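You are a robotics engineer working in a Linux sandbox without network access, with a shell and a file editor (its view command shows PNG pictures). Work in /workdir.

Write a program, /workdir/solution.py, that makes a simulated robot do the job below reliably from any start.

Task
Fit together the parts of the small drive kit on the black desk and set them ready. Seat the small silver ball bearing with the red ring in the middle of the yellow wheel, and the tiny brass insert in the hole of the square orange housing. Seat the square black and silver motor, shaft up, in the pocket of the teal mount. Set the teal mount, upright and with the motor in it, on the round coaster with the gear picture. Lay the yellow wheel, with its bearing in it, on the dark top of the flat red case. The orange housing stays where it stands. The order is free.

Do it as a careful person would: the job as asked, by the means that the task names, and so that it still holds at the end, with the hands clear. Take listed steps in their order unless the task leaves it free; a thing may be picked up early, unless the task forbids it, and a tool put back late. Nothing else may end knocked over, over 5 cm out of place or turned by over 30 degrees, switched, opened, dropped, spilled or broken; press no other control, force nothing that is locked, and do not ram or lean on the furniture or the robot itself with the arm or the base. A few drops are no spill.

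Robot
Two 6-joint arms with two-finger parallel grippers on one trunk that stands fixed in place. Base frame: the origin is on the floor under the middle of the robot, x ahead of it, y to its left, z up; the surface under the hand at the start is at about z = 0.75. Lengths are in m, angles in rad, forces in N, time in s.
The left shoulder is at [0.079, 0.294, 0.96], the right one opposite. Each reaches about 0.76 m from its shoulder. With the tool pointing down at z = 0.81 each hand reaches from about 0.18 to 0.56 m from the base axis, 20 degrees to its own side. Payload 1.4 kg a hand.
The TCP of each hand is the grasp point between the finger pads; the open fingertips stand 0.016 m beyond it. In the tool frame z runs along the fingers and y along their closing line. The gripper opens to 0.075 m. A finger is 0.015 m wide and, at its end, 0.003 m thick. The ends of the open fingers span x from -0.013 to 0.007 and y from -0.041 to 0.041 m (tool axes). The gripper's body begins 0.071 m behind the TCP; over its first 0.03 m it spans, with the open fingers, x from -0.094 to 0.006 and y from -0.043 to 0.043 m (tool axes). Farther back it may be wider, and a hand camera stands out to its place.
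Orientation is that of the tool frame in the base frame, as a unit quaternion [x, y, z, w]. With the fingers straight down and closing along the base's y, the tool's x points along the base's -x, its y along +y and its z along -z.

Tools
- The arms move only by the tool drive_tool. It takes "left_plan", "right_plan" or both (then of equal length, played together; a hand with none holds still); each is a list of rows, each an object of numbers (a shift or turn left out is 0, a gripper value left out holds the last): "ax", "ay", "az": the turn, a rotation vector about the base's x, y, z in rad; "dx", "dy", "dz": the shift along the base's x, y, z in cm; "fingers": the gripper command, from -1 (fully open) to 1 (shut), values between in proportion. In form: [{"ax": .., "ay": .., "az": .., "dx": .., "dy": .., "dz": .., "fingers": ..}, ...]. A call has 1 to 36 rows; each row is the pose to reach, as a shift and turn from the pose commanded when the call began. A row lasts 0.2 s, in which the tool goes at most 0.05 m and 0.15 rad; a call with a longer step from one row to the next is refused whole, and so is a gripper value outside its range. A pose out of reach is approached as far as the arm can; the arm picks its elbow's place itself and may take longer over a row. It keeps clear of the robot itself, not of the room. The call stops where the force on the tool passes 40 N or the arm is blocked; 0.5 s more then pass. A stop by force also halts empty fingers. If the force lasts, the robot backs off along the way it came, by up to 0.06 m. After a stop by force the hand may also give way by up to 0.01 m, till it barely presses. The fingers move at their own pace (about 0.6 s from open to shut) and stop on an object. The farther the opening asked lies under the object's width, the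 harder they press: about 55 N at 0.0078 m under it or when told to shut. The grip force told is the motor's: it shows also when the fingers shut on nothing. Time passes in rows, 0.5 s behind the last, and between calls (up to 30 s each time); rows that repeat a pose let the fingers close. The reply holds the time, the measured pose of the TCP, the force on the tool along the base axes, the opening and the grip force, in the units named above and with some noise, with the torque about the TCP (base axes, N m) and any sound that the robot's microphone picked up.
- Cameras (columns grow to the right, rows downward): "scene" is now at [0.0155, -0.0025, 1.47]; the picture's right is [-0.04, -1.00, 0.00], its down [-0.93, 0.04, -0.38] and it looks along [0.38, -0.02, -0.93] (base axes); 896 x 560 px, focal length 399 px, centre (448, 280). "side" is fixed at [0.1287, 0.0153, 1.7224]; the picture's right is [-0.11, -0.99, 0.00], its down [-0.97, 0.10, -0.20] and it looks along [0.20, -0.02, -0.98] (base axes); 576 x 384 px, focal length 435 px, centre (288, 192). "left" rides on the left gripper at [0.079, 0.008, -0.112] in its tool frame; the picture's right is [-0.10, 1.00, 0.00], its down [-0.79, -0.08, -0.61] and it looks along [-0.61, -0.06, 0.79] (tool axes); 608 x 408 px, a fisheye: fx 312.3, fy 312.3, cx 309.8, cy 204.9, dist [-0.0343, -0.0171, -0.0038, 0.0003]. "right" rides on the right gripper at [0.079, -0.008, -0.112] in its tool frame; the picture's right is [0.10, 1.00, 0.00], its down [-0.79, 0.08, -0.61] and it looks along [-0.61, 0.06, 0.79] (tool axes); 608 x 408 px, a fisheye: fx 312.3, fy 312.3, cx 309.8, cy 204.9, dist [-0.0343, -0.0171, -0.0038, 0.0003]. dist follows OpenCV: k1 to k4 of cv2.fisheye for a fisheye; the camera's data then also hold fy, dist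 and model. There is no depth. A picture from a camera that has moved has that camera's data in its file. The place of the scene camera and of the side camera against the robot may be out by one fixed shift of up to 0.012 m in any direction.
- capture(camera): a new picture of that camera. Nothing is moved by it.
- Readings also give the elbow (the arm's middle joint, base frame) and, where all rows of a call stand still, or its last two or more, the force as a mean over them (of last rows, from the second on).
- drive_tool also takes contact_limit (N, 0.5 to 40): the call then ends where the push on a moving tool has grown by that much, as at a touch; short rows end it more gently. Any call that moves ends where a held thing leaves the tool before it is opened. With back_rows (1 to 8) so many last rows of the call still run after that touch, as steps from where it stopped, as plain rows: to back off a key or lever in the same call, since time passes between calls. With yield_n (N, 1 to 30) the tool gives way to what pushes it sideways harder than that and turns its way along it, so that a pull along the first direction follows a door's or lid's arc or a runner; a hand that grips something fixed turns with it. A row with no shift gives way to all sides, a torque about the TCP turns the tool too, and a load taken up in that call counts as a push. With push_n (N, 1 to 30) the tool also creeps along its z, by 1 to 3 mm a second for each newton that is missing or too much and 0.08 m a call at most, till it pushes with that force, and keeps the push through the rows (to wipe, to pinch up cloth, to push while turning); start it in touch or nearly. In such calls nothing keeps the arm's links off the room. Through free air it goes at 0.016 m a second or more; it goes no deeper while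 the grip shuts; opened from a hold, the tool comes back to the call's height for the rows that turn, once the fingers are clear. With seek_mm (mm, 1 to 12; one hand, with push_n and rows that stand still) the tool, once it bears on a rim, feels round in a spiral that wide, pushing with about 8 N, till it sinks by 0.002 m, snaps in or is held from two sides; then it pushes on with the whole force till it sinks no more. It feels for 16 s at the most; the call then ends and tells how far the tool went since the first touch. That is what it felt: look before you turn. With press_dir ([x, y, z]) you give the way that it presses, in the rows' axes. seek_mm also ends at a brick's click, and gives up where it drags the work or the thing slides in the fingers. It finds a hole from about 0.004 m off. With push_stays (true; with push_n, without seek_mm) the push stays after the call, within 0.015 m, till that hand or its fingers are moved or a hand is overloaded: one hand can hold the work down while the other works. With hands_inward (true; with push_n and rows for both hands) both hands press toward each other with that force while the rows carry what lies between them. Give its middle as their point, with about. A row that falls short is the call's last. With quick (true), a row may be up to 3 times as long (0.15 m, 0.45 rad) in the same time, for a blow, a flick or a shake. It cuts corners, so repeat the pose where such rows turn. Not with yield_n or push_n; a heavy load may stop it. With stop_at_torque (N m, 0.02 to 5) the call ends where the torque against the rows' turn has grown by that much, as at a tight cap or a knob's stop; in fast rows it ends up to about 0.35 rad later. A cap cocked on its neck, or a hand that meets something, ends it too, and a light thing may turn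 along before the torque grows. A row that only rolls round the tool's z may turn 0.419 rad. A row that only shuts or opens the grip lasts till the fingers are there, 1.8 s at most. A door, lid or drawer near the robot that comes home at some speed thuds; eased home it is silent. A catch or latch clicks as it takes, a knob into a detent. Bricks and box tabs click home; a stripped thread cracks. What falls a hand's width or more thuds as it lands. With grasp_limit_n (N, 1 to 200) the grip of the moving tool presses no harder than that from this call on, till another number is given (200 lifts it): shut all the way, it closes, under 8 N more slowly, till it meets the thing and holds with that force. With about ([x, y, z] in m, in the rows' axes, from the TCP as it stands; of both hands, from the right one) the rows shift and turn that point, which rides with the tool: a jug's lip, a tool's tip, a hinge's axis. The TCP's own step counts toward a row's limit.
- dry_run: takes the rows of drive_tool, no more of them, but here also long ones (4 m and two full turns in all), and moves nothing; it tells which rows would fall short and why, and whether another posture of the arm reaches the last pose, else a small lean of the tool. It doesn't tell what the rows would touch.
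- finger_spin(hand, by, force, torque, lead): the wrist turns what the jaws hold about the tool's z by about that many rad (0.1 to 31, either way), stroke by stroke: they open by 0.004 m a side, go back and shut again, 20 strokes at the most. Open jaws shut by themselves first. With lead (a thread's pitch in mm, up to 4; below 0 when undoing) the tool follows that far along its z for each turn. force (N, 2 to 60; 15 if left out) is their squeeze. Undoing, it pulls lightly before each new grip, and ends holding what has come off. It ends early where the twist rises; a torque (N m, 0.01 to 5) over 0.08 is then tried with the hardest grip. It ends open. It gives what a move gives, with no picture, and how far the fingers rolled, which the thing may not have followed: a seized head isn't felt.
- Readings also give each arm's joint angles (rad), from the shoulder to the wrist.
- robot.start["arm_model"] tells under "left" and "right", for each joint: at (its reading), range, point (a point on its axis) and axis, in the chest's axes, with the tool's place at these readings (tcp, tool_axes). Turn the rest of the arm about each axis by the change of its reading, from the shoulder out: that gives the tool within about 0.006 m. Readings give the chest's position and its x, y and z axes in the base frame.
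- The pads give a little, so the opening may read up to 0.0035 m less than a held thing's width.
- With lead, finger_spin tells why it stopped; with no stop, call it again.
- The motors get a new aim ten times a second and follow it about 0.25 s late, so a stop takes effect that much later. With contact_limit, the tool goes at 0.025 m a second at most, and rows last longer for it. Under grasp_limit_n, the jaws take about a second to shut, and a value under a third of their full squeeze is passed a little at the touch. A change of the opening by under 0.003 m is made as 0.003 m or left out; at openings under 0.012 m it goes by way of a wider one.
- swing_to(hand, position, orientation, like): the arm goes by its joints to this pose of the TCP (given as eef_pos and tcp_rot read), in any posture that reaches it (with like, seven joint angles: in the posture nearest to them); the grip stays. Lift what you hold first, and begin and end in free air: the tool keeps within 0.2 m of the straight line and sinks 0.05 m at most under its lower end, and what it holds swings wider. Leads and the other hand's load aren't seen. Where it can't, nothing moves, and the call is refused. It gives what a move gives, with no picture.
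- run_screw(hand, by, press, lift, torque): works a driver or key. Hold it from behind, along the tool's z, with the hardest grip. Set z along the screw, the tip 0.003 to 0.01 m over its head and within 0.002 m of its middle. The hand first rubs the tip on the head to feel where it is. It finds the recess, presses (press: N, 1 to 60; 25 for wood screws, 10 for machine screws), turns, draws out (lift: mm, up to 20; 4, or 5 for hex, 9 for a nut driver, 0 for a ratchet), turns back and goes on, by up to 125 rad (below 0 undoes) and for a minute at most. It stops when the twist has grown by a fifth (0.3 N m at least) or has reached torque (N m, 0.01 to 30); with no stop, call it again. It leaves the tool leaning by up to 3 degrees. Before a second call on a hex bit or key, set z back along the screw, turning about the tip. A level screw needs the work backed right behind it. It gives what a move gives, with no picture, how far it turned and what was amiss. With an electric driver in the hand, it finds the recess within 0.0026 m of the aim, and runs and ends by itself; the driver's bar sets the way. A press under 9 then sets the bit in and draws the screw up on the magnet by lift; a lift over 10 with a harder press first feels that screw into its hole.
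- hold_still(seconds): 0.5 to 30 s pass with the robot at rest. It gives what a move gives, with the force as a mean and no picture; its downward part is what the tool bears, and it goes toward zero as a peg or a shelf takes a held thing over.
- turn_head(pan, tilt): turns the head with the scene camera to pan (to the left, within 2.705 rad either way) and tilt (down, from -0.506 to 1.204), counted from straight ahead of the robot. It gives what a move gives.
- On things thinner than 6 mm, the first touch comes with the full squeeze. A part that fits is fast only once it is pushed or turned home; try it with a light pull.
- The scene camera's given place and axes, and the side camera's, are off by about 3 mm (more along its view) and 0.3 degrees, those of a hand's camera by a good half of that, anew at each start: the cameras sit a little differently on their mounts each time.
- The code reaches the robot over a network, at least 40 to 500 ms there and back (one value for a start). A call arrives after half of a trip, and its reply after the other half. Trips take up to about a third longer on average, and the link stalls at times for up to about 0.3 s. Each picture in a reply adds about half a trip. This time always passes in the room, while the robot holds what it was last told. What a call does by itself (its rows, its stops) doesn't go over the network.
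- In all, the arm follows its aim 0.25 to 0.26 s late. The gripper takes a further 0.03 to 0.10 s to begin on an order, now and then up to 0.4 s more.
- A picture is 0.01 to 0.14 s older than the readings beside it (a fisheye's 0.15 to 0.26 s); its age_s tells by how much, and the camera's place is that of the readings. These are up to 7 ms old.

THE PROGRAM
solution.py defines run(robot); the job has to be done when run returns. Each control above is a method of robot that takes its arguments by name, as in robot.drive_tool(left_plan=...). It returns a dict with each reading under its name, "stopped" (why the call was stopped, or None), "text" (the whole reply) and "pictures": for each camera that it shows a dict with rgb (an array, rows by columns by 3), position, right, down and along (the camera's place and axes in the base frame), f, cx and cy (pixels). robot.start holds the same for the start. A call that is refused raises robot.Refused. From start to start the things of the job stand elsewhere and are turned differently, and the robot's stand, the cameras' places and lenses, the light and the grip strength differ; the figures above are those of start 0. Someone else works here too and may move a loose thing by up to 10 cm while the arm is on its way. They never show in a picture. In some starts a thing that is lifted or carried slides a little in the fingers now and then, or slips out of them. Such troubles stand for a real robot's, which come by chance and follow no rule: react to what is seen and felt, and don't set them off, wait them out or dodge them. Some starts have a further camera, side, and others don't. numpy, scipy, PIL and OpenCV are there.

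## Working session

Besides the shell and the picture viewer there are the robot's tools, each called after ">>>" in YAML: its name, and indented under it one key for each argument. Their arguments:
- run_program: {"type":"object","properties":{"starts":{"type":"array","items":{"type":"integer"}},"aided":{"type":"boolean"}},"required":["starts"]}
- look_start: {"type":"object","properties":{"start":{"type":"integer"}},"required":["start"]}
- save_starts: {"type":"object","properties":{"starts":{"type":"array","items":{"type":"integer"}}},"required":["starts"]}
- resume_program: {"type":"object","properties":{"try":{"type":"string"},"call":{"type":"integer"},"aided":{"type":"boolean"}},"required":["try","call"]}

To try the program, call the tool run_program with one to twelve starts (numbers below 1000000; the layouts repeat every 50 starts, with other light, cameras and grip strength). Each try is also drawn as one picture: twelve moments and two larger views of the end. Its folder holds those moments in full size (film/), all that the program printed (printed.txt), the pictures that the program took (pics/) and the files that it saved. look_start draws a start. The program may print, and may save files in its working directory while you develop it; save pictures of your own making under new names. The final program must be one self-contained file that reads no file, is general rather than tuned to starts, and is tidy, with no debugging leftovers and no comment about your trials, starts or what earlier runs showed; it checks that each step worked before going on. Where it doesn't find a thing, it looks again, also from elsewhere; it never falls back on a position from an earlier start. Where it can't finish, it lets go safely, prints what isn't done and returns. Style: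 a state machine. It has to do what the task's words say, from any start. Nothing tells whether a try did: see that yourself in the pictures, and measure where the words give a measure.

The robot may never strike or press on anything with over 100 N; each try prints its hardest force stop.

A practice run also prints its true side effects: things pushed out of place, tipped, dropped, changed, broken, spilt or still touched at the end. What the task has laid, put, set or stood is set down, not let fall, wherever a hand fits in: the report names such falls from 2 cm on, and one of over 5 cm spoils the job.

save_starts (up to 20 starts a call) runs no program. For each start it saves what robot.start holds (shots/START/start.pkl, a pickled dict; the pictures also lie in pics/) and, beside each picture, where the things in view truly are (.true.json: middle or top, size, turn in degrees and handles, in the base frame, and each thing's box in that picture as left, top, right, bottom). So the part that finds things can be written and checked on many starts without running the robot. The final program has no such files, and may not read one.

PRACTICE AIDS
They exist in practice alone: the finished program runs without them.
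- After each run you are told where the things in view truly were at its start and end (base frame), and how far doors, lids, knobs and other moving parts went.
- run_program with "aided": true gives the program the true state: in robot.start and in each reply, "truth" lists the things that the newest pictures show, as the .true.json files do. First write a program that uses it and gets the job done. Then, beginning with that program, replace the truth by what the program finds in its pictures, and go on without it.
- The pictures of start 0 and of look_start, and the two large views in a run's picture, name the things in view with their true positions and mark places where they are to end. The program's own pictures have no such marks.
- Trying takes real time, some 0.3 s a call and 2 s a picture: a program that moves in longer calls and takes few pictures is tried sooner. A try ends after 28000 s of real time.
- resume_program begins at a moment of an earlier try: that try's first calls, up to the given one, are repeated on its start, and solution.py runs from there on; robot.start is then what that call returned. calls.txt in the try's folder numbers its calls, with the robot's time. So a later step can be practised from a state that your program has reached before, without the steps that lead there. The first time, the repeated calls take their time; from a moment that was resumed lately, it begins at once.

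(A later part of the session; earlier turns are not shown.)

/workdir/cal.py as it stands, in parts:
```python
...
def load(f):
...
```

```bash
cd /workdir && cat src/e_*.py src/f_*.py
```

```text
# ------------------------------------------------------------------- what is where (filter)

LOST = "lost"
Level = namedtuple("Level", "centre reach")


class World:
    """A Kalman filter over the poses of the things and the errors of the hands and cameras.

    A thing's pose is kept in the frame of its parent: the room (None), a hand or another
    thing; the parent of a thing that has to be searched for is LOST. Jacobians give the twist
    (velocity at the origin, turn) for a change of the state.
    """

    DRIFT = np.array([2.5 * MM] * 3 + [0.005] * 3)
    BACKLASH = np.array([1.2, 0.6, 0.6, 1.0, 1.0, 2.0]) * 1e-3
    FIXED_CAMERA = [7 * MM] * 3 + [0.006] * 3
    HAND = [0.035] * 6 + [5 * MM] * 3 + list(DRIFT)

    def __init__(self, arms):
        self.arms = arms
        spreads = {"scene": self.FIXED_CAMERA, "side": self.FIXED_CAMERA, "left": self.HAND, "right": self.HAND,
                   **{name: [0.0] * 6 for name in SHAPES}}
        ends = np.cumsum([len(spread) for spread in spreads.values()])
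        self.slots = {name: np.arange(end - len(spreads[name]), end) for name, end in zip(spreads, ends)}
        self.state = np.zeros(ends[-1])
        self.covariance = np.diag(np.concatenate(list(spreads.values())) ** 2)
        self.local, self.parent = {}, dict.fromkeys(SHAPES, LOST)
        self.last_look = {side: arm.home for side, arm in arms.items()}

    # Poses.

    @staticmethod
    def lever(axes, place):
        return np.block([[axes, skew(place) @ axes], [np.zeros((3, 3)), axes]])

    def hand(self, side, q):
        """The true tool poses for joint readings."""
        error = self.state[self.slots[side]]
        pose = self.arms[side].forward(q + error[:6])[0]
        return frame(turn(error[12:]) @ pose[..., :3, :3], pose[..., :3, 3] + pose[..., :3, :3] @ error[6:9] + error[9:12])

    def joints(self, side, poses, start=None):
        """The joint readings for true tool poses, and by how much they miss them."""
        error = self.state[self.slots[side]]
        axes = turn(-error[12:]) @ poses[..., :3, :3]
        return self.arms[side].inverse(frame(axes, poses[..., :3, 3] - axes @ error[6:9] - error[9:12]), error[:6], start)

    def locate(self, name):
        """The pose of a thing or hand in the base frame, and its Jacobian."""
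        jacobian = np.zeros((6, len(self.state)))
        if name is None:
            return np.eye(4), jacobian
        slot = self.slots[name]
        if name in SIDES:
            q = self.arms[name].q
            pose, rates = self.hand(name, q), self.arms[name].forward(q + self.state[slot[:6]])[1]
            jacobian[:, slot] = self.lever(np.eye(3), pose[:3, 3]) @ np.c_[rates, np.pad(pose[:3, :3], ((0, 3), (0, 0))), np.eye(6)]
            return pose, jacobian
        base, jacobian = self.locate(self.parent[name])
        pose = base @ self.corrected(self.local[name], slot)
        jacobian[:, slot] = self.lever(base[:3, :3], pose[:3, 3])
        return pose, jacobian

    def corrected(self, pose, slot):
        return frame(turn(self.state[slot[3:]]) @ pose[:3, :3], pose[:3, 3] + self.state[slot[:3]])

    def pose(self, name):
        return self.locate(name)[0]

    def relative(self, name, to):
        return np.linalg.inv(self.pose(to)) @ self.pose(name)

    def aim_camera(self, view):
        """Gives the view its true pose and what the robot hides in it; returns the Jacobian."""
        if view.camera in SIDES:
            pose, jacobian = self.locate(view.camera)
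            view.pose = pose @ self.arms[view.camera].mount
            view.blocks = self.fingers(view.camera, pose, self.arms[view.camera].opening)
            return jacobian
        slot, jacobian = self.slots[view.camera], np.zeros((6, len(self.state)))
        view.pose = self.corrected(view.told, slot)
        view.blocks = view.blocks or [block for side in SIDES for block in self.limbs(side)]
        jacobian[:, slot] = self.lever(np.eye(3), view.eye)
        return jacobian

    def fingers(self, side, pose, opening):
        """The solids of the fingers and the palm of a hand at this pose."""
        shifts = self.arms[side].finger_shift + np.outer((0.5, -0.5, 0), (0, opening, 0))
        return [(solid, shifted(pose, pose[:3, :3] @ shift)) for solid, shift in zip(FINGER_SOLIDS + [PALM_SOLID], shifts)]

    def limbs(self, side):
        pivots = self.arms[side].forward(self.arms[side].q)[2]
        links = [Solid((pivots[ends, None] + 0.04 * CUBE).reshape(-1, 3)) for ends in ([1, 2], [2, 3], [3, 4, 5])]
        hand = self.pose(side)
        return [(link, np.eye(4)) for link in links] + [(HAND_SOLID, hand)] + self.fingers(side, hand, self.arms[side].opening)

    def family(self, name):
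        """The thing or hand with all that rides on it."""
        return [name] + [member for child, parent in self.parent.items() if parent == name for member in self.family(child)]

    def known(self):
        return [name for root in (None, *SIDES) for name in self.family(root)[1:]]

    def solids(self, but=()):
        poses = {name: self.pose(name) for name in self.known() if name not in but}
        return [(solid, pose) for name, pose in poses.items() for solid in SHAPES[name].solids]

    # Changes.

    def put(self, name, local, spread, parent=None):
        """Starts a thing afresh at a pose in its parent's frame."""
        slot = self.slots[name]
        self.local[name], self.parent[name] = local, parent
        self.state[slot] = self.covariance[slot] = self.covariance[:, slot] = 0
        self.loosen(name, spread)

    def loosen(self, name, spread):
        slot = self.slots[name]
        self.covariance[slot, slot] += np.square(spread)

    def attach(self, name, parent):
        """Lets a thing ride on another parent from now on."""
        (pose, jacobian), (base, base_jacobian) = self.locate(name), self.locate(parent)
        slot, change = self.slots[name], np.eye(len(self.state))
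        change[slot] = np.linalg.solve(self.lever(base[:3, :3], pose[:3, 3]), jacobian - base_jacobian)
        self.covariance = change @ self.covariance @ change.T
        self.local[name], self.parent[name], self.state[slot] = np.linalg.inv(base) @ pose, parent, 0

    def slide_along_sight(self, name, side, rise):
        """Corrects a held thing's height by touch, so that it stays where the hand's camera sees it."""
        local, up = self.relative(name, side), self.pose(side)[2, :3]
        sight = mapped(local, SHAPES[name].top * UP)[0] - self.arms[side].mount[:3, 3]
        self.local[name] = shifted(self.local[name], sight * rise / (sight @ up))

    def drift(self, side):
        """A hand's error wanders as it moves from one picture to the next."""
        pose, rates, _ = self.arms[side].forward(self.arms[side].q)
        way = np.linalg.norm((pose - self.last_look[side])[:3, 3]) + 0.1 * np.linalg.norm(turn_between(self.last_look[side], pose))
        slot, kept = self.slots[side][9:], math.exp(-way / 0.8)
        self.state[slot] *= kept
        self.covariance[slot] *= kept
        self.covariance[:, slot] *= kept
        self.covariance[np.ix_(slot, slot)] += np.diag(self.DRIFT ** 2 * (1 - kept ** 2)) + rates * self.BACKLASH ** 2 @ rates.T
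        self.last_look[side] = pose

    def posterior(self, prior, information, pull):
        """The state and covariance after measurements that were linearised at the present state."""
        covariance = np.linalg.solve(np.eye(len(prior)) + self.covariance @ information, self.covariance)
        return prior + covariance @ (pull + information @ (self.state - prior)), (covariance + covariance.T) / 2

    # Matching models to a picture.

    def obstacles(self, name, place):
        """The solids that may hide a thing whose foot is at this place."""
        return [(solid, pose) for solid, pose in self.solids(self.family(name))
                if mapped(pose, solid.corners)[:, 2].max() > place[2] + 4 * MM]

    def setting(self, name, pose):
        """What may hide a thing at this pose, its riders included, and the conditions that its edges go by."""
        at_host = HOSTS.get(name) in self.known() and np.hypot(*(pose - self.pose(HOSTS[name]))[:2, 3]) < 14 * MM
        riders = [(solid, pose @ self.corrected(self.local[rider], self.slots[rider]))
                  for rider in SHAPES if self.parent[rider] == name for solid in SHAPES[rider].solids]
        return self.obstacles(name, pose[:3, 3]) + riders, ["at" if at_host else "apart"] + ["empty"] * (not riders)

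    def outline(self, view, name):
        pose = self.pose(name)
        return view.outline(SHAPES[name], pose, *self.setting(name, pose))

    def match(self, view, name, pose, reach, yaws):
        """Slides and turns a thing's outline; gives the score, the shift in pixels and the turn."""
        shape, best = SHAPES[name], (0.0, np.zeros(2), 0.0)
        size = shape.radius * view.scale(pose[:3, 3])
        blur, setting = 0.9 if reach < 6 or size < 30 else 1.8, self.setting(name, pose)
        for yaw in yaws:
            outline = view.outline(shape, pose @ upright(np.zeros(3), yaw), *setting)
            if len(outline.index) >= 10 and outline.share > 0.3:
                score, shift = view.slide(shape, outline, reach, blur)
                best = max(best, (score, shift, yaw), key=lambda found: found[0])
        return best

    def allow_sliding(self, view, name):
        """Loosens a held thing in the fingers, the more the farther its picture has shifted."""
        self.aim_camera(view)
        pose = self.pose(name)
        score, shift, _ = self.match(view, name, pose, 14, [0.0])
        way = 0.1 * MM + 2 * (score > 0.55) * max(0, np.abs(shift).max() - 1) / view.scale(pose[:3, 3])
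        self.loosen(name, (way, 0, way, 0, min(0.08, SHAPES[name].radius * (0.5 + way / MM)), 0))

    def match_all(self, view, covariance):
        """Each thing's best match near where it is expected, as weighted measurements."""
        camera, found = self.aim_camera(view), {}
        for name in self.known():
            pose, jacobian = self.locate(name)
            middle = pose[:3, 3] + pose[:3, 2] * SHAPES[name].top
            rows = np.vstack([view.jacobian(middle[None])[0] @ np.c_[np.eye(3), -skew(middle)],
                              np.r_[0, 0, 0, pose[:3, 2]]]) @ (jacobian - camera)
            spread = np.sqrt(np.diag(rows @ covariance @ rows.T))
            count = min(3, int(2.5 * spread[2] / 0.07)) if SHAPES[name].period else 0
            score, shift, yaw = self.match(view, name, pose, 3.5 * spread[:2].max() + 3, 0.07 * np.arange(-count, count + 1))
            if score > 0.45:
                weight = np.array([1 / 1.2, 1 / 1.2, 1 / 0.04 if count else 0])
                found[name] = (rows * weight[:, None], np.r_[shift, yaw] * weight)
        return found

    def agreeing(self, found, prior):
        """Drops matches until the rest agree with each other and with the filter."""
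        def misfit(names):
            if not names:
                return 0.0
            rows, offsets = (np.concatenate(column) for column in zip(*(found[name] for name in names)))
            offsets = offsets + rows @ (self.state - prior)
            return offsets @ np.linalg.solve(rows @ self.covariance @ rows.T + np.eye(len(rows)), offsets)

        names = list(found)
        while names:
            fewer = min(([name for name in names if name != out] for out in names), key=misfit)
            if misfit(names) - misfit(fewer) < 18:
                break
            names = fewer
        return names

    def measure(self, view, name, camera, reach):
        """What a thing's edges tell the filter, and the share of them that lie where expected."""
        shape, outline = SHAPES[name], self.outline(view, name)
        if len(outline.index) < 8:
            return 0.0, 0.0, 0.0
        offset, strength = view.edges(shape, outline, reach)
        slope = np.einsum("ni,nij->nj", outline.normals, view.jacobian(outline.points))
        groups = shape.group[outline.index, None] == np.arange(len(shape.edges))
        swell = groups * np.hypot(0.15, 0.1 * MM * np.linalg.norm(slope, axis=1, keepdims=True))
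        rows = np.c_[slope, np.cross(outline.points, slope), swell, 0.15 * outline.normals, offset]
        weight = strength ** 2 / (strength ** 2 + 25) / 0.5 ** 2 / (1 + (offset / (0.35 * reach)) ** 2)
        sums = rows.T * weight @ rows
        bias = sums[6:-1]
        sums = sums - bias.T @ np.linalg.solve(bias[:, 6:-1] + np.eye(len(bias)), bias)
        jacobian = self.locate(name)[1] - camera
        return (jacobian.T @ sums[:6, :6] @ jacobian, jacobian.T @ sums[:6, -1],
                np.mean((strength > 0) & (np.abs(offset) < 1)))

    def observe(self, view):
        """Updates the filter from a picture. Tells for each thing in plain view if it was there."""
        if view.camera in SIDES:
            self.drift(view.camera)
        prior, covariance = self.state.copy(), self.covariance
        for _ in range(2):
            found = self.match_all(view, covariance)
            seen = self.agreeing(found, prior)
            rows = [found[name] for name in seen]
            self.state, covariance = self.posterior(prior, sum((a.T @ a for a, _ in rows), 0 * covariance),
                                                    sum((a.T @ b for a, b in rows), 0 * prior))
        for reach in (3.5, 2.5, 2, 2):
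            camera = self.aim_camera(view)
            fits = {name: self.measure(view, name, camera, reach) for name in seen}
            if reach == 2:
                seen = [name for name in seen if fits[name][2] > 0.4]
            self.state, covariance = self.posterior(prior, sum((fits[name][0] for name in seen), 0 * covariance),
                                                    sum((fits[name][1] for name in seen), 0 * prior))
        self.covariance = covariance
        self.aim_camera(view)
        return {name: name in seen for name in self.known() if name in seen or (
            self.outline(view, name).share > 0.6 and unit(view.eye - self.pose(name)[:3, 3])[2] > STEEP)}

    def levels(self, name, near):
        """Where else than on the desk a thing may stand: at its goal, or on a wider thing near a place."""
        levels = []
        for other in set(self.family(None)[1:]) - set(self.family(name)):
            shape, place, step = SHAPES[other], self.pose(other)[:3, 3], GOALS.get((name, other))
            close = near is not None and np.hypot(*(place - near)[:2]) < shape.radius + 25 * MM
            if (step and step.seat == step.mouth) or (close and shape.radius > SHAPES[name].radius):
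                levels.append(Level(place + shape.top * UP, 0.9 * shape.radius))
            if step and step.seat < step.mouth and close:
                levels.append(Level(place + step.seat * UP, 0))
        return levels

    def search(self, view, name, level, wrong=()):
        """The best score and pose for a thing that stands on a level."""
        shape, best = SHAPES[name], (0.0, None)
        yaws = np.arange(0, shape.period, 0.2) if shape.period else [0.0]
        blobs = view.blobs(shape, *level, self.obstacles(name, level.centre)) if level.reach else [(level.centre, 1)]
        blobs = [(place, merit) for place, merit in blobs if all(np.linalg.norm(place - other) > 15 * MM for other in wrong)]
        for place, merit in blobs[:shape.CANDIDATES]:
            pose = upright(place)
            for slack, trials in ((0.5 * shape.radius, yaws), (0, (-0.07, 0, 0.07) if shape.period else yaws)):
                score, shift, yaw = self.match(view, name, pose, 3 + slack * view.scale(place), trials)
                rates = view.jacobian(pose[None, :3, 3] + UP * shape.top)[0, :, :2]
                pose = shifted(pose, np.r_[np.linalg.solve(rates, shift), 0]) @ upright(np.zeros(3), yaw)
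            best = max(best, (score * merit * shape.likeness(view, pose), pose), key=lambda found: found[0])
        return best


# ------------------------------------------------------------------------------ planning

Plan = namedtuple("Plan", "cost side tilt heading")
Way = namedtuple("Way", "cost yaw corners")


def approach_opening(part):
    return min(OPEN, GRIPS[part].width + 20 * MM)


def release_opening(part):
    return GRIPS[part].width + 12 * MM


def keyed(step):
    """Whether the part goes into its host at quarter turns only."""
    return step.seat < step.mouth and SHAPES[step.part].period > 0


class Planner:
    """Chooses hands, tilts, headings and ways that are in reach and clear of everything.

    A hold is the pose of the tool in the frame of the part that it grips. Ground holds the places
    where things have stood on the desk. Tall things may stand behind the kit, so above HEADROOM
    the hand stays in front of back, but for a narrow bay round a thing that lies farther off.
    """

    TILTS = np.radians([0, 8, 15, 20, 25, 30, 34, 38, -10, -20])
    HEADINGS = np.radians(np.arange(-180, 180, 15))
    QUARTERS = np.arange(4) * math.pi / 2
    PLATE_FRONT, PLATE_TOP = 0.16, 0.93
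    HEADROOM = DESK + 0.08
    ABOVE = 14 * MM

    def __init__(self, world):
        self.world = world
        self.back = math.inf
        self.ground = []

    def grasp(self, side, foot, heading, tilt, tips):
        """Tool poses that grip an upright part with the lowest fingertip corner tips over its foot."""
        axes, corner = tool_axes(heading, tilt), np.clip(tilt / 0.3, -1, 1) * (TIP_HALF - 1.5 * MM)
        tip = foot + UP * (tips + (TIP_HALF - abs(corner)) * abs(math.sin(tilt)))
        return frame(axes, tip - axes @ (TIP + self.world.arms[side].finger_shift + [corner, 0, 0]))

    def target(self, step):
        return shifted(self.world.pose(step.host), step.spot)

    def release_height(self, side, step, hold):
        """The height of the part's foot in its host when it is seated or the fingertips are down."""
        tips = mapped(hold, TIP + self.world.arms[side].finger_shift)[0, 2] - TIP_HALF * abs(hold[2, 0])
        return max(step.seat, step.mouth - tips)

    def clearance(self, side, q, poses, opening, but, load=None):
        """The least gap between the hand with its load and the things, the desk and the robot."""
        arm = self.world.arms[side]
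        points = mapped(poses, both_fingers(FINGER_SKIN, opening) + arm.finger_shift)
        if load is not None:
            points = np.concatenate([points, load], 1)
        balls = np.concatenate([mapped(poses, HAND_BALLS[:, :3]), arm.forward(q)[2][:, 3:5]], 1)
        radii = np.r_[HAND_BALLS[:, 3], 0.05, 0.04]
        x, y, z = np.moveaxis(balls, -1, 0)
        back = self.back
        for name in self.world.known():
            place = self.world.pose(name)[:3, 3]
            back = np.maximum(back, place[0] + 35 * MM - np.maximum(0, np.abs(y - place[1]) - 60 * MM))
        room = np.minimum.reduce([z - DESK, np.maximum(x - self.PLATE_FRONT, z - self.PLATE_TOP),
                                  np.maximum(back - x, self.HEADROOM - z)])
        gap = (room - radii).min(1)
        points, radii = np.concatenate([points, balls], 1), np.r_[np.zeros(points.shape[1]), radii]
        for solid, pose in self.world.solids(but):
            gap = np.minimum(gap, (solid.distance(pose, points) - radii).min(1))
        return gap

    def costs(self, side, poses, opening, but, load=None):
        """How awkward each pose is; inf where it is out of reach or in collision."""
        arm = self.world.arms[side]
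        q, miss = self.world.joints(side, poses)
        margin = np.minimum(q - arm.low, arm.high - q).min(1)
        gap = self.clearance(side, q, poses, opening, but, load)
        cost = (10 * np.maximum(0, 0.15 - margin) + 100 * np.maximum(0, 12 * MM - gap)
                + 0.05 * q[:, 5] ** 2 + 2 * np.maximum(0, 1 - q[:, 2]) ** 2)
        return np.where((miss < 0.5 * MM) & (margin > 0.02) & (gap > 1.5 * MM), cost, np.inf)

    def placings(self, side, step, hold):
        """The costs and the part's yaws of the ways to put it in place with this hold, best first."""
        target, but, costs = self.target(step), self.world.family(step.part) + [step.host], []
        yaws = yaw_of(target) + self.QUARTERS if keyed(step) else self.HEADINGS
        for height in (self.release_height(side, step, hold), step.mouth + self.ABOVE):
            poses = upright(target[:3, 3] + UP * height, yaws)
            costs.append(self.costs(side, poses @ hold, release_opening(step.part), but, mapped(poses, SHAPES[step.part].base)))
        return sorted(zip(np.maximum(*costs), yaws))

    def route(self, side, part, hold, start, goal):
        """A low, clear way for the held part between two tool poses, as a list of corners, or None."""
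        load, but = mapped(np.linalg.inv(hold), SHAPES[part].base), self.world.family(part)
        across = unit(np.cross(UP, (goal - start)[:3, 3]))
        first, last = self.world.joints(side, np.array([start, goal]))[0]
        swing = self.world.arms[side].forward(first)[1][5] @ (last - first)
        swing += wrapped(yaw_of(goal) - yaw_of(start) - swing)
        for rise in np.array([0, 8, 16, 30, 45, 65]) * MM:
            end = shifted(goal, rise * UP)
            begin = shifted(start, (end - start)[2, 3] * UP)
            for aside in (0, 0.05, -0.05, 0.1, -0.1):
                middle = frame(turn(swing / 2 * UP) @ begin[:3, :3], (begin + end)[:3, 3] / 2 + aside * across)
                poses = np.vstack([between(begin, middle, 14), between(middle, end, 14)])
                q, miss = self.world.joints(side, poses)
                gap = self.clearance(side, q, poses, GRIPS[part].width, but, mapped(poses, load))
                if miss.max() < 0.5 * MM and gap.min() > 9 * MM:
                    return [begin, middle, end]
        return None

    def way(self, side, step, hold, start, budget=math.inf):
        """The best way to take the part from the tool pose start to its place, if it costs less than budget."""
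        for cost, yaw in self.placings(side, step, hold)[:3]:
            goal = upright(self.target(step)[:3, 3] + UP * (step.mouth + self.ABOVE), yaw) @ hold
            corners = cost < budget and self.route(side, step.part, hold, start, goal)
            if corners:
                return Way(cost, yaw, corners)
        return None

    def plan(self, step):
        """The least awkward way to pick the part for a step, or None."""
        part, square = self.world.pose(step.part), SHAPES[step.part].period > 0
        headings = yaw_of(part) + self.QUARTERS if square else self.HEADINGS
        best = Plan(math.inf, None, None, None)
        for tilt in self.TILTS:
            for side in SIDES:
                if abs(tilt) >= best.cost:
                    continue
                poses = self.grasp(side, part[:3, 3], headings, tilt, GRIPS[step.part].tips)
                costs = abs(tilt) + np.maximum(*(self.costs(side, shifted(poses, rise * UP), approach_opening(step.part), ())
                                                 for rise in (0, 35 * MM)))
                for k in np.argsort(costs)[:1 + square]:
                    hold, budget = np.linalg.inv(part) @ poses[k], best.cost - costs[k] if costs[k] < best.cost else 0
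                    way = budget and self.way(side, step, hold, poses[k], budget)
                    if way:
                        best = Plan(costs[k] + way.cost, side, tilt, headings[k])
        return best if best.side else None

    def viewpoint(self, side, place):
        """The cost and the pose from which the hand's camera best sees a place, and from a new side."""
        arm, hand = self.world.arms[side], self.world.pose(side)
        steps, eye = np.arange(-0.12, 0.13, 0.03), arm.mount[:3, 3]
        poses = np.array([frame(tool_axes(heading, tilt), (place[0] + x, place[1] + y, DESK + HOVER + TIP[2]))
                          for heading in (-1.2, -0.6, 0, 0.6, 1.2) for tilt in (0, 0.35) for x in steps for y in steps])
        local = mapped(np.linalg.inv(poses), place[None])[:, 0]
        clear = unit(local - eye) @ arm.mount[:3, 2] > 0.85
        for solid, pose in self.world.fingers(side, np.eye(4), OPEN):
            clear &= np.isinf(solid.entry(pose, eye, local, 12 * MM))
        poses = poses[clear]
        sights = (poses @ arm.mount)[:, :3, 3] - place
        novelty = np.arccos(np.minimum(unit(sights) @ unit(mapped(hand, eye)[0] - place), 1))
        costs = (self.costs(side, poses, OPEN, ()) + 4 * np.linalg.norm(sights, axis=1) + 4 * np.maximum(0, 0.45 - novelty)
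                 + 3 * np.maximum(0, 0.85 - unit(sights)[:, 2]) + 0.2 * np.linalg.norm(turn_between(hand, poses), axis=1))
        return costs.min(), poses[costs.argmin()]

    def to_desk(self, part, near):
        """Steps that take the part to roomy spots on the desk, the nearest first."""
        spots = np.array([(x, y, DESK) for x in np.arange(0.2, 0.7, 0.01) for y in np.arange(-0.35, 0.35, 0.01)])
        ground = np.array(self.ground + [near]) * (1 - UP) + DESK * UP
        desk = Solid((ground[:, None] + 6 * MM * CUBE).reshape(-1, 3))
        spots = spots[desk.distance(np.eye(4), spots) < 0]
        solids = self.world.solids(self.world.family(part))
        room = np.min([solid.distance(pose, spots + 4 * MM * UP) for solid, pose in solids], 0)
        merit = 4 * np.minimum(room, SHAPES[part].radius + 35 * MM) - np.linalg.norm(spots - near, axis=1)
        for _ in range(3):
            spot = spots[merit.argmax()]
            merit[np.linalg.norm(spots - spot, axis=1) < 40 * MM] -= 1
            yield Step(part, None, 0.0, 0.0, 3 * MM, tuple(spot))
```

```bash
cd /workdir && cat src/g_*.py
```

```text
# ------------------------------------------------------------------------------- the job

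class Job:
    """The state machine. Each state is a method that returns the next state."""

    PARK = {"left": (0.25, 0.42, 0.98), "right": (0.25, -0.42, 0.98)}
    WORK = Level(np.array([0.41, 0.0, DESK]), 0.33)
    MIDDLE = np.array([0.38, 0.0, DESK])
    HEAD_TILT = 1.05
    TRIES, GRASPS, LOWERINGS, STOPS = 10, 4, 12, 15

    def __init__(self, robot):
        self.robot = robot
        self.arms = {side: Arm(robot, side) for side in SIDES}
        self.world = World(self.arms)
        self.planner = Planner(self.world)
        self.checked, self.doubted, self.parked, self.shifted = set(), set(), set(), set()
        self.wrong = {name: [] for name in SHAPES}
        self.tries = dict.fromkeys(GRIPS, 0)
        self.step = self.plan = self.arm = self.view = self.yaw = self.origin = None
        self.grasps, self.lowerings, self.inspections, self.stops = 0, 0, 0, []
        self.bias = np.zeros(3)

    def run(self):
        state = self.begin
        while state:
            try:
                state = state()
            except (Stopped, self.robot.Refused) as stop:
                self.stops.append(str(stop))
                state = self.recover if len(self.stops) < 2 * self.STOPS else self.report

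    # Knowing.

    def undone(self):
        return [step for step in STEPS if step.part not in self.checked or self.world.parent[step.part] != step.host]

    def due(self):
        """The steps whose turn has come."""
        known, undone = self.world.known(), self.undone()
        return [step for step in undone if step.part in known and step.host in known
                and self.tries[step.part] < self.TRIES and all(other.host != step.part for other in undone)]

    def missing(self):
        return [name for name in SHAPES if self.world.parent[name] == LOST]

    def held(self):
        return self.step is not None and self.world.parent[self.step.part] in SIDES

    def gripping(self):
        return -4.5 * MM < self.arm.opening - GRIPS[self.step.part].width < 2 * MM

    def hand(self):
        return self.world.pose(self.arm.side)

    def hold(self):
        return self.world.relative(self.arm.side, self.step.part)

    def in_target(self):
        """The part's foot against the middle of the place that it goes to."""
        return (self.world.pose(self.step.part) - self.planner.target(self.step))[:3, 3]

    def in_place(self):
        offset = self.in_target()
        return abs(offset[2] - self.step.seat) < 1 * MM + self.step.play and np.hypot(*offset[:2]) < 1 * MM + 3 * self.step.play

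    # Seeing.

    def capture(self, camera):
        """A picture that was taken at rest."""
        for _ in range(3):
            view = View(camera, self.robot.capture(camera=camera)["pictures"][camera])
            if camera not in SIDES or self.arms[camera].at_rest(view):
                break
            self.arms[camera].read(self.robot.hold_still(seconds=0.5))
        return view

    def look(self, camera=None, view=None):
        """Takes in a picture; tells for each thing in plain view whether it is where it was."""
        camera, world = camera or self.arm.side, self.world
        self.view = view or self.capture(camera)
        if camera in SIDES and self.held():
            world.allow_sliding(self.view, self.step.part)
        elif camera in SIDES:
            self.arms[camera].find_fingers(self.view)
        for name in world.known():
            if world.parent[name] not in SIDES:
                world.loosen(name, (0.1 * MM, 0.1 * MM, 0, 0, 0, 0.002))
        sight = world.observe(self.view)
        if camera in SIDES:
            self.doubted = {name for name in SHAPES if not sight.get(name, name not in self.doubted)}
        return sight

    def shows(self, sight, name):
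        """Whether a thing, or what rides on it, was seen in its place."""
        return any(sight.get(member) for member in self.world.family(name))

    def find(self, name, near=None):
        """Searches the last picture for a thing, all over the desk or near a place."""
        desk = self.WORK if near is None else Level(np.r_[near[:2], DESK], 0.13)
        finds = [self.world.search(self.view, name, level, self.wrong[name]) for level in [desk] + self.world.levels(name, near)]
        scores = [score - 0.05 * (k > 0) for k, (score, _) in enumerate(finds)]
        if max(scores) > (0.52 if self.view.camera in SIDES else 0.45):
            self.checked -= set(self.world.family(name))
            self.doubted.add(name)
            self.world.put(name, finds[np.argmax(scores)][1], (4 * MM, 4 * MM, 0, 0, 0, 0.08))
            return True
        return False

    def rule_out(self, name, place):
        """Gives a thing up as lost, and searches for it at that place no more."""
        self.world.parent[name] = LOST
        self.wrong[name].append(place)

    def scan(self, camera):
        """Takes a picture and searches it for whatever is missing or no longer in its place."""
        sight, world = self.look(camera), self.world
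        found = False
        for name in SHAPES:
            if world.parent[name] == LOST:
                found |= not self.held() and self.find(name)
            elif sight.get(name) is False and world.parent[name] not in (*SIDES, HOSTS.get(name, LOST)):
                if self.find(name, world.pose(name)[:3, 3]):
                    found = True
                elif len(self.parked) == len(SIDES) and not self.shows(sight, name):
                    world.parent[name] = LOST
                    found |= self.find(name)
        if found:
            world.observe(self.view)

    def viewpoints(self):
        """Brings one camera after another to bear on the desk."""
        if "side" in self.robot.start["pictures"]:
            yield "side"
        for pan, tilt in ((0.4, 1.1), (-0.4, 1.1), (0.0, self.HEAD_TILT)):
            self.robot.turn_head(pan=pan, tilt=tilt)
            yield "scene"
        for side, sign in zip(SIDES, (1, -1)):
            for x, y, tilt in ((0.3, 0.2, 0), (0.43, 0.2, 0.2), (0.43, 0.04, 0.2), (0.3, 0.04, 0)):
                self.travel(self.arms[side], frame(tool_axes(0, tilt), (x, sign * y, DESK + 0.13)), OPEN)
                yield side
            self.park()

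    # Moving.

    def travel(self, arm, goal, opening=None):
        """A free move above all the things, straight in the joints."""
        target = self.world.joints(arm.side, goal)[0]
        count = 3 + math.ceil(np.abs(target - arm.q).max() / 0.09)
        share = (1 - np.cos(np.arange(1, count + 1) / count * math.pi)) / 2
        self.arm = arm
        self.parked.discard(arm.side)
        arm.follow(arm.q + share[:, None] * (target - arm.q), opening)

    def glide(self, *corners, pace=15 * MM):
        """A move along straight lines that starts and ends gently."""
        corners = [self.hand(), *corners]
        lengths = [np.linalg.norm((b - a)[:3, 3]) + 0.15 * np.linalg.norm(turn_between(a, b)) for a, b in zip(corners, corners[1:])]
        poses = np.vstack([between(a, b, 1 + int(length / (0.5 * MM))) for a, b, length in zip(corners, corners[1:], lengths)])
        count = 2 + math.ceil(sum(lengths) / pace)
        share = (1 - np.cos(np.arange(1, count + 1) / count * math.pi)) / 2
        self.arm.follow(self.world.joints(self.arm.side, poses[np.rint(share * (len(poses) - 1)).astype(int)], self.arm.q)[0])

    def error(self, goal):
        """The way from the fingertips, or the held part's foot, to their place at a goal."""
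        point = np.linalg.inv(self.hold())[:3, 3] if self.held() else TIP
        return mapped(goal, point)[0] - mapped(self.hand(), point)[0]

    def steer(self, goal, play, slack):
        """Comes to a goal to within play sideways and slack in height; soft joints may need some tries."""
        goal = self.world.hand(self.arm.side, self.world.joints(self.arm.side, goal, self.arm.q)[0])
        bias = np.zeros(3)
        for _ in range(6):
            error = self.error(goal)
            beside = np.hypot(*error[:2]) > play or np.linalg.norm(turn_between(self.hand(), goal)) > 0.04
            if not beside and abs(error[2]) < slack:
                return
            if not beside and -6 * MM < error[2] < 0:
                self.arm.nudge(error[2] * UP)
            else:
                self.glide(shifted(goal, bias))
                bias += 0.4 * np.clip(self.error(goal), -4 * MM, 4 * MM)

    def touch_down(self, floor, depth):
        """Lowers the held part till it bears lightly on a floor of that height, or sinks depth below it."""
        stalled = 0.0
        for _ in range(16):
            start = self.in_target()
            height = start[2] - floor
            if height < -depth or stalled > (4 * MM if height < 2 * MM else 14 * MM):
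                return
            sink = np.clip(height + 2.5 * MM, 2.5 * MM, 6 * MM)
            self.arm.nudge(-sink * UP)
            gone = start - self.in_target()
            stalled = stalled + sink - gone[2] + np.hypot(*gone[:2]) if gone[2] < 0.4 * sink else 0.0

    def rise(self):
        """Goes straight up until the fingertips are above all the things."""
        hand = self.hand()
        lack = DESK + HOVER - mapped(hand, TIP)[0, 2]
        if lack > 4 * MM:
            self.glide(shifted(hand, lack * UP))

    def park(self):
        for side in SIDES:
            if side not in self.parked:
                self.arm = self.arms[side]
                self.rise()
                self.travel(self.arm, frame(tool_axes(0, 0), self.PARK[side]), OPEN)
                self.parked.add(side)

    def visit(self, place):
        """Takes a hand's camera to a new view of a place."""
        self.rise()
        views = {side: self.planner.viewpoint(side, place) for side in SIDES}
        side = min(SIDES, key=lambda side: views[side][0] + 0.5 * (side in self.parked))
        if views[side][0] < math.inf:
            if side != self.arm.side:
                self.park()
            self.travel(self.arms[side], views[side][1], OPEN)

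    def over_part(self, height):
        """The tool pose that grips the part, raised by height."""
        part, heading = self.world.pose(self.step.part), self.plan.heading
        if SHAPES[self.step.part].period:
            heading += wrapped(yaw_of(part) - heading, math.pi / 2)
        return self.planner.grasp(self.arm.side, part[:3, 3] + height * UP, heading, self.plan.tilt, GRIPS[self.step.part].tips)

    def over_host(self, height):
        """The tool pose that holds the part upright with its foot that high in the host."""
        target, yaw = self.planner.target(self.step), self.yaw
        if keyed(self.step):
            yaw += wrapped(yaw_of(target) - yaw, math.pi / 2)
        return upright(target[:3, 3] + height * UP + self.bias, yaw) @ self.hold()

    # States.

    def begin(self):
        """Finds the things, and learns from the first pictures where the hands truly are."""
        self.robot.turn_head(pan=0.0, tilt=self.HEAD_TILT)
        self.park()
        self.scan("scene")
        for side, arm in self.arms.items():
            posture, arm.q = arm.q, arm.rest
            self.look(side, View(side, self.robot.start["pictures"][side]))
            arm.q = posture
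        return self.look_around if self.missing() else self.choose

    def survey(self):
        """With the hands out of the way, finds whatever is new or has been moved."""
        self.park()
        self.scan("scene")
        return self.look_around if self.missing() else self.choose

    def look_around(self):
        """Searches from other viewpoints; at last it doubts the places that it has ruled out."""
        for camera in self.viewpoints():
            self.scan(camera)
            if not self.missing():
                break
        self.park()
        self.robot.turn_head(pan=0.0, tilt=self.HEAD_TILT)
        ruled_out = [name for name in self.missing() if self.wrong[name]]
        for name in ruled_out:
            self.wrong[name].clear()
        return self.survey if ruled_out else self.choose

    def choose(self):
        """Takes the first step whose turn has come and that a hand can do."""
        world, planner = self.world, self.planner
        if not self.due() or len(self.stops) > self.STOPS:
            return self.report
        places = {name: world.pose(name)[:3, 3] for name in world.known() if world.parent[name] is None}
        planner.ground += [place for name, place in places.items() if name not in self.doubted]
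        if planner.back == math.inf:
            planner.back = max((place[0] for name, place in places.items() if name not in GRIPS), default=0.45) + 0.045
        for self.step in self.due():
            placed = self.in_place()
            self.plan = None if placed else planner.plan(self.step)
            if placed or self.plan:
                self.tries[self.step.part] += 1
                return self.check if placed else self.approach
        return self.inspect if self.doubted & set(places) else self.make_way

    def inspect(self):
        """No step can be done as things seem to stand: looks closely at one that is in doubt."""
        name = next(name for name in self.world.known() if name in self.doubted and self.world.parent[name] is None)
        place = self.world.pose(name)[:3, 3]
        self.visit(place + SHAPES[name].top * UP)
        if self.look().get(name) is False and self.inspections < self.TRIES:
            self.rule_out(name, place)
        self.inspections += 1
        self.doubted.discard(name)
        return self.survey if self.inspections < 2 * self.TRIES else self.make_way

    def make_way(self):
        """Takes a part or host that no hand can serve where it stands to a better spot."""
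        for name in (name for step in self.due() for name in step[:2] if name in GRIPS and name not in self.shifted):
            for self.step in self.planner.to_desk(name, self.MIDDLE):
                self.plan = self.planner.plan(self.step)
                if self.plan:
                    self.shifted.add(name)
                    return self.approach
        return self.report

    def approach(self):
        """Comes down to just over the part, picture by picture."""
        if self.plan.side != self.arm.side:
            self.park()
        self.arm, part = self.arms[self.plan.side], self.step.part
        self.travel(self.arm, self.over_part(HOVER - GRIPS[part].tips), OPEN)
        if not self.shows(self.look(), part):
            return self.seek
        self.arm.grip(approach_opening(part))
        top = SHAPES[part].top - GRIPS[part].tips
        for height, play in ((top + 30 * MM, 4 * MM), (top + 7 * MM, 2 * MM)):
            self.steer(self.over_part(height), play, 3 * MM)
            if not self.shows(self.look(), part):
                return self.seek
        self.grasps = 0
        return self.close_in

    def close_in(self):
        """Brings the open fingers to both sides of the part."""
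        for _ in range(3):
            self.steer(self.over_part(0), 1.5 * MM, 0.9 * MM)
            self.look()
            if np.linalg.norm(self.error(self.over_part(0)) * [1, 1, 1.5]) < 2.4 * MM:
                break
        return self.grasp

    def seek(self):
        """The part is not where it should be: lets go, and searches round there from two sides."""
        part, world = self.step.part, self.world
        place = world.pose(part)[:3, 3]
        world.parent[part], self.arm.load = LOST, 0.0
        self.arm.grip(max(self.arm.opening, approach_opening(part)))
        self.rise()
        self.arm.grip(OPEN)
        for again in (False, True):
            if again:
                self.visit(np.r_[place[:2], DESK])
            self.look()
            if self.find(part, place) and self.shows(world.observe(self.view), part):
                return self.survey
            world.parent[part] = LOST
        self.rule_out(part, place)
        return self.survey

    def grasp(self):
        """Shuts the fingers, which centre the part; takes it anew if they have come too high or low on it."""
        part, arm, world = self.step.part, self.arm, self.world
        self.origin, parent = world.pose(part)[:3, 3], world.parent[part]
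        arm.grip(0)
        if not self.gripping():
            if self.tries[part] > 2:
                self.wrong[part].append(self.origin)
            return self.seek
        askew = abs(self.error(self.over_part(0))[2]) > GRIPS[part].leeway
        world.attach(part, arm.side)
        world.local[part][1, 3] = arm.finger_shift[1]
        self.grasps += 1
        if askew and self.grasps < self.GRASPS:
            arm.grip(approach_opening(part))
            world.attach(part, parent)
            world.loosen(part, (1 * MM, 1 * MM, 0, 0, 0, 0.03))
            return self.close_in
        world.loosen(part, (0.5 * MM, 1 * MM, 0.2 * MM, 0.02, 0.01, 0.03))
        self.checked -= set(world.family(part))
        self.lowerings, self.bias = 0, np.zeros(3)
        self.look()
        arm.load = sum(GRIPS[name].weight for name in world.family(part))
        self.glide(shifted(self.hand(), 14 * MM * UP), pace=6 * MM)
        return self.carry

    def carry(self):
        """Takes the part on a low way to just over its place."""
        self.look()
        self.scan("scene")
        way = self.planner.way(self.arm.side, self.step, self.hold(), self.hand())
        if not way:
            return self.put_down
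        self.yaw = way.yaw
        self.steer(way.corners[0], 6 * MM, 4 * MM)
        self.glide(*way.corners[1:])
        return self.align

    def align(self):
        """Comes down to just over the mouth, picture by picture."""
        step = self.step
        for gap in (5, 4, 4, 4):
            if not self.look().get(step.host, step.host is None):
                return self.seek_host
            offset = self.in_target()
            aside = np.hypot(*offset[:2])
            if aside < 1 * MM + step.play and offset[2] < step.mouth + 7 * MM:
                break
            self.glide(self.over_host(step.mouth + gap * MM + min(aside, 8 * MM) / 2))
        return self.lower

    def seek_host(self):
        """The host is not where it was seen: searches for it with the part in hand."""
        host, place = self.step.host, self.world.pose(self.step.host)[:3, 3]
        self.lowerings += 1
        if not (self.find(host, place) and self.world.observe(self.view).get(host)):
            self.scan("scene")
        if self.lowerings < self.LOWERINGS and np.linalg.norm(self.world.pose(host)[:3, 3] - place) > 1 * MM:
            return self.carry
        if self.tries[self.step.part] > 1:
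            self.rule_out(host, place)
        return self.put_down

    def lower(self):
        """Lets the part into the mouth; if it lands on the rim, learns from that and lifts it again."""
        step = self.step
        self.glide(self.over_host(step.mouth + 1.5 * MM), self.over_host(max(step.seat, step.mouth - 1.5 * MM)), pace=3 * MM)
        if step.seat == step.mouth:
            return self.release
        self.touch_down(step.mouth, 2.5 * MM)
        self.world.loosen(step.host, (0.5 * MM, 0.5 * MM, 0, 0, 0, 0.01))
        self.look()
        offset = self.in_target()
        if step.mouth - offset[2] > (1.2 * MM if np.hypot(*offset[:2]) < 0.8 * step.play else 1.8 * MM):
            return self.release
        self.bias -= 0.3 * np.clip(offset, -2 * MM, 2 * MM) * (1 - UP)
        self.world.slide_along_sight(step.part, self.arm.side, step.mouth - offset[2])
        self.lowerings += 1
        self.glide(shifted(self.hand(), 10 * MM * UP))
        return self.align if self.lowerings < self.LOWERINGS else self.put_down

    def put_down(self):
        """Turns to a spot on the desk, when the part can't be put in place as it is held."""
        part = self.step.part
        self.lowerings += 1
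        for self.step in self.planner.to_desk(part, self.origin):
            if self.lowerings < 2 * self.LOWERINGS and self.planner.way(self.arm.side, self.step, self.hold(), self.hand()):
                return self.carry
        self.step = self.step._replace(spot=(*self.world.pose(part)[:2, 3], DESK))
        self.yaw = yaw_of(self.world.pose(part))
        return self.align

    def release(self):
        """Sets the part right down, lets go and draws the fingers up."""
        step, arm = self.step, self.arm
        self.touch_down(self.planner.release_height(arm.side, step, self.hold()), 4 * MM)
        arm.grip(release_opening(step.part))
        arm.load = 0.0
        self.world.attach(step.part, step.host)
        self.glide(shifted(self.hand(), 20 * MM * UP), pace=8 * MM)
        return self.check

    def check(self):
        """Sees from two sides whether the part is home, and whether its rider still is."""
        step, world = self.step, self.world
        local = world.relative(step.part, step.host)
        world.put(step.part, upright((*local[:2, 3], step.spot[2] + step.seat), yaw_of(local)),
                  (1.5 * MM, 1.5 * MM, 3 * MM, 0.04, 0.04, 0.05), step.host)
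        if step.host and world.parent[step.host] is None:
            world.loosen(step.host, (2 * MM, 2 * MM, 0, 0, 0, 0.04))
        riders = world.family(step.part)[1:]
        for rider in riders:
            world.loosen(rider, (0.7 * MM, 0.7 * MM, 0, 0, 0, 0.02))
        seen = 0
        for attempt in range(3):
            if attempt or self.arm.side in self.parked:
                self.visit(world.pose(step.part)[:3, 3] + SHAPES[step.part].top * UP)
            sight = self.look()
            self.checked.update(rider for rider in riders if sight.get(rider))
            seen += self.shows(sight, step.part)
            if seen == 2:
                break
        if not seen:
            return self.seek
        if self.in_place():
            self.checked.add(step.part)
        return self.survey

    def recover(self):
        """After a move that ended early: sees if the part is still held, and draws back."""
        if self.held() and ("left the tool" in self.stops[-1] or not self.gripping()):
            return self.seek
        self.glide(shifted(self.hand(), 20 * MM * UP))
        if not self.held():
            return self.survey
        return self.put_down if len(self.stops) > self.STOPS else self.carry

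    def report(self):
        """Lets go, if it still holds something, clears the desk of the hands and tells how the job stands."""
        with contextlib.suppress(Stopped, self.robot.Refused):
            if self.held():
                self.arm.grip(release_opening(self.step.part))
            self.park()
        undone = self.undone()
        for step in undone:
            print(f"Not done: the {step.part} is not {'in' if step.seat < step.mouth else 'on'} the {step.host}.")
        if not undone:
            print("The kit is fitted together and set ready.")
        return None


def run(robot):
    Job(robot).run()
```

```bash
cd /workdir && cat m11.py m13.py cases.py ed.py summ.py
```

```text
"""false acceptance of empty seats"""
import prog as P; from cases import *; from collections import Counter
n=Counter(); bad=[]
for step in P.STEPS[:3]:
  if step.part not in sys.argv[1]: continue
  def test(s): return s['cam'] in P.SIDES and s['seen'].get(step.host) and s['parent'][step.part] is None and s['parent'][step.host] is None
  for label,J,W,v,T in runs(P,'runs/01[67]_start*',test):
    if v.scale(W.pose(step.host)[:3,3])<1100: continue
    W.put(step.part,P.upright((0,0,step.seat)),(.0015,.0015,.003,.04,.04,.05),step.host); J.step=step
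    s=W.observe(v).get(step.part); n[step.part,s]+=1
    if s: bad.append(f'{label} {step.part[:3]} {(J.in_target()*1000).round(1)} {J.in_place()} like {P.SHAPES[step.part].likeness(v,W.pose(step.part)):.2f}')
print(n); print('\n'.join(bad[:25]))
import prog as P; from cases import *; from collections import defaultdict; from z import *
ims=defaultdict(dict); rows=[]
def test(s): return s['cam'] in P.SIDES and s['seen'].get('housing') and s['parent']['insert'] in (None,'housing')
for label,J,W,v,T in runs(P,'runs/01[67]_start*',test):
    H=W.pose('housing')
    if v.scale(H[:3,3])<1100 or W.outline(v,'housing').share<.6 or P.unit(v.eye-H[:3,3])[2]<P.STEEP: continue
    full=W.parent['insert']=='housing'; ip=W.pose('insert') if full else P.shifted(H,P.UP*.02)
    if not full: W.put('insert',P.upright((0,0,.02)),[0]*6,'housing')
    if W.outline(v,'insert').share<.6: continue
    a=v.colours(P.mapped(ip,P.SHAPES['insert'].patch)); b=v.colours(P.mapped(H,P.raised(P.circle(8.5,16),23.5)))
    rows.append((label,full,a,b))
    p=ip[:3,3]+P.UP*.007; im=crop(v.rgb[...,::-1].astype(np.uint8),*v.project(p),int(.016*v.scale(p)),130); cv2.putText(im,label,(2,12),0,.38,(0,0,0))
    ims[label.split(':')[0]].setdefault(full,[]).append(im)
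pickle.dump(rows,open('m13.pkl','wb')); out=[]
for r,d in ims.items():
    for f,n in ((False,2),(True,4)):
        x=d.get(f,[]); x=[x[i*len(x)//n] for i in range(n)] if x else [np.zeros((130,130,3),np.uint8)]*n; out+=x
grid(out,12,'v/a.png')
"""test cases: (label, J, W, view, truth) with all things known"""
import glob,sys,pickle,numpy as np; from snap import *; import tr
def fixed(P,cams=('scene','side'),rng=range(40)):
    for i in rng:
        st=tr.start(i); T=tr.truth(i)
        class R: start=st
        for cam in cams:
            J=P.Job(R); W=J.world; J.view=v=P.View(cam,st['pictures'][cam])
            for n in P.SHAPES:
                if TN[n] in T: W.put(n,P.upright((*T[TN[n]]['centre'][:2],P.DESK),np.radians(T[TN[n]]['yaw'])),(.001,.001,0,0,0,.02))
            W.observe(v); yield f'{cam[:2]}{i}',J,W,v,T
def runs(P,pat,test):
    for d in sorted(glob.glob(pat)):
        for s,get in load(d,P):
            if test(s): yield (f'{d[5:].replace("_start",".")}:{s["k"]}{s["cam"][0]}',*get(),s['truth'])
def sub(p,a,b):
    s=open(p).read(); assert s.count(a)==1,(p,a,s.count(a)); open(p,'w').write(s.replace(a,b))
def cut(p,a,b,new=''):
    s=open(p).read(); assert s.count(a)==1,(p,a,s.count(a)); i=s.index(a); j=s.index(b,i); open(p,'w').write(s[:i]+new+s[j:])
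A,B,C,D,E,F,G=['/workdir/src/'+n+'.py' for n in 'a_geometry b_things c_view d_arm e_world f_plan g_job'.split()]
"""summ.py RUNPREFIX: one line of states per try"""
import sys,glob,re,pickle,numpy as np
from instr import _TN
for d in sorted(glob.glob('runs/'+sys.argv[1]+'_start*'),key=lambda d:int(d.split('start')[1])):
    T=open(d+'/trace.txt').read(); out=[]
    for m in re.finditer(r'^\[(\d+) t=(\d+) cpu=\d+\] (\w+) ?(\w*)(.*)$',T,re.M):
        k,t,s,p,x=m.groups()
        if s=='approach': x=x.split(); out.append(f'\n   {k}:{p}>{x[-1]} {x[0][0]}{x[2]}/{x[4]} c{x[6]}')
        elif s=='lower': out.append('L')
        elif s=='grasp': out.append('g')
        elif s not in ('close_in','choose','survey','align','grasp','release','check','begin','carry','report'): out.append(f'{s.upper()}@{k}')
    print(d,f't={t} calls={k}',open(d+'/printed.txt').read().strip()[-300:].replace('The kit is fitted together and set ready.','OK'),' '.join(out).replace('L L','LL').replace('L L','LL').replace('g g','gg').replace('g g','gg'))
```

```bash
cd /workdir && export OMP_NUM_THREADS=1 OPENBLAS_NUM_THREADS=1 && cat > m14.py <<'E'
import pickle,numpy as np
R=pickle.load(open('m13.pkl','rb'))
from collections import defaultdict
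D=defaultdict(list)
for label,full,a,b in R:
    ga=np.log((a[:,1]+5)/(a[:,0]+5)); gb=np.log((b[:,1]+5)/(b[:,0]+5))
    D[full].append((np.median(ga)-np.median(gb),np.median(ga),np.median(gb),label))
for f in D:
    x=np.array([d[:3] for d in D[f]]); print(f,len(x))
    for k in range(3): print('  ',np.quantile(x[:,k],[0,.02,.1,.5,.9,.98,1]).round(2))
print(sorted(D[True])[:5]); print(sorted(D[False])[-5:])
E
timeout 100 python m14.py
```

```text
True 421
   [-0.09  0.08  0.16  0.32  0.5   0.57  0.6 ]
   [-0.64 -0.52 -0.4  -0.3  -0.    0.02  0.02]
   [-0.95 -0.87 -0.8  -0.56 -0.36 -0.31 -0.21]
False 37
   [-0.56 -0.51 -0.38 -0.01  0.    0.    0.  ]
   [-1.12 -1.07 -0.91 -0.54 -0.35 -0.26 -0.25]
   [-0.64 -0.63 -0.6  -0.48 -0.31 -0.26 -0.25]
[(np.float32(-0.08880162), np.float32(-0.64037097), np.float32(-0.55156934), '016.11:118r'), (np.float32(0.01919508), np.float32(-0.535764), np.float32(-0.55495906), '017.13:41l'), (np.float32(0.025075436), np.float32(-0.5039044), np.float32(-0.52897984), '017.16:172r'), (np.float32(0.025107503), np.float32(-0.5227283), np.float32(-0.5478358), '017.16:150r'), (np.float32(0.03127086), np.float32(-0.54396296), np.float32(-0.5752338), '017.16:176r')]
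[(np.float32(0.00038933754), np.float32(-0.5411868), np.float32(-0.54157615), '017.21:11l'), (np.float32(0.00065255165), np.float32(-0.2615691), np.float32(-0.26222166), '017.22:11l'), (np.float32(0.0011020899), np.float32(-0.63443696), np.float32(-0.63553905), '017.12:11l'), (np.float32(0.0021364242), np.float32(-0.24994604), np.float32(-0.25208247), '017.22:13l'), (np.float32(0.0023229122), np.float32(-0.35460666), np.float32(-0.35692957), '017.17:14l')]
```

```bash
cd /workdir && export OMP_NUM_THREADS=1 OPENBLAS_NUM_THREADS=1 && cat m12.py && timeout 100 python - <<'E'
import pickle,numpy as np
R=pickle.load(open('m12.pkl','rb'))
print(type(R), list(R.keys()) if isinstance(R,dict) else R[:3])
for k,v in R.items():
    x=np.array([a[0] if isinstance(a,tuple) else a for a in v],float); print(k,len(x),np.quantile(x,[0,.01,.02,.1,.5]).round(2))
E
```

```text
import prog as P; from cases import *; from collections import defaultdict; from z import *
L=defaultdict(list)
def test(s): return s['cam'] in P.SIDES
for label,J,W,v,T in runs(P,'runs/01[67]_start*',test):
    for n in W.known():
        pose=W.pose(n)
        if TN[n] not in T or v.scale(pose[:3,3])<1100 or W.outline(v,n).share<.6 or P.unit(v.eye-pose[:3,3])[2]<P.STEEP: continue
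        if np.hypot(*(pose[:2,3]-T[TN[n]]['centre'][:2]))>.02: continue
        par=W.parent[n]; col=np.median(v.colours(P.mapped(pose,P.SHAPES[n].patch)),0)
        L[n,'hand' if par in P.SIDES else par].append((P.SHAPES[n].likeness(v,pose),label,col))
        if n=='housing' and W.parent['insert'] is None:
            ip=P.shifted(pose,P.UP*.02); L['empty',n].append((P.SHAPES['insert'].likeness(v,ip),label,np.median(v.colours(P.mapped(ip,P.SHAPES['insert'].patch)),0)))
pickle.dump(dict(L),open('m12.pkl','wb'))
np.set_printoptions(precision=2)
for k,x in sorted(L.items(),key=str): print(k,len(x),np.quantile([a[0] for a in x],[0,.02,.1,.5,.9,1]),[a[1] for a in sorted(x,key=lambda a:a[0])[:3]])
<class 'dict'> [('coaster', None), ('insert', None), ('mount', None), ('housing', None), ('bearing', None), ('insert', 'housing'), ('case', None), ('bearing', 'hand'), ('wheel', None), ('bearing', 'wheel'), ('motor', None), ('motor', 'hand'), ('motor', 'mount'), ('wheel', 'case'), ('mount', 'coaster'), ('empty', 'housing'), ('mount', 'hand'), ('wheel', 'hand')]
('coaster', None) 119 [0.99 1.   1.   1.   1.  ]
('insert', None) 62 [0.37 0.72 0.94 0.98 1.  ]
('mount', None) 219 [0.86 0.93 0.94 0.97 1.  ]
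('housing', None) 536 [0.3  0.5  0.53 0.69 0.99]
('bearing', None) 203 [0.22 0.43 0.47 0.56 0.95]
('insert', 'housing') 430 [0.29 0.29 0.3  0.41 0.99]
('case', None) 124 [0.8  0.84 0.87 0.95 0.99]
('bearing', 'hand') 239 [0.22 0.29 0.37 0.45 0.55]
('wheel', None) 321 [0.41 0.43 0.58 0.95 1.  ]
('bearing', 'wheel') 97 [0.34 0.37 0.43 0.57 0.89]
('motor', None) 82 [0.75 0.76 0.77 0.82 0.92]
('motor', 'hand') 95 [0.18 0.2  0.2  0.26 0.5 ]
('motor', 'mount') 177 [0.09 0.22 0.31 0.7  0.95]
('wheel', 'case') 17 [0.99 0.99 0.99 0.99 1.  ]
('mount', 'coaster') 5 [0.98 0.98 0.98 0.98 0.99]
('empty', 'housing') 37 [0.3  0.31 0.31 0.49 0.91]
('mount', 'hand') 5 [1. 1. 1. 1. 1.]
('wheel', 'hand') 8 [0.98 0.98 0.98 0.99 0.99]
```

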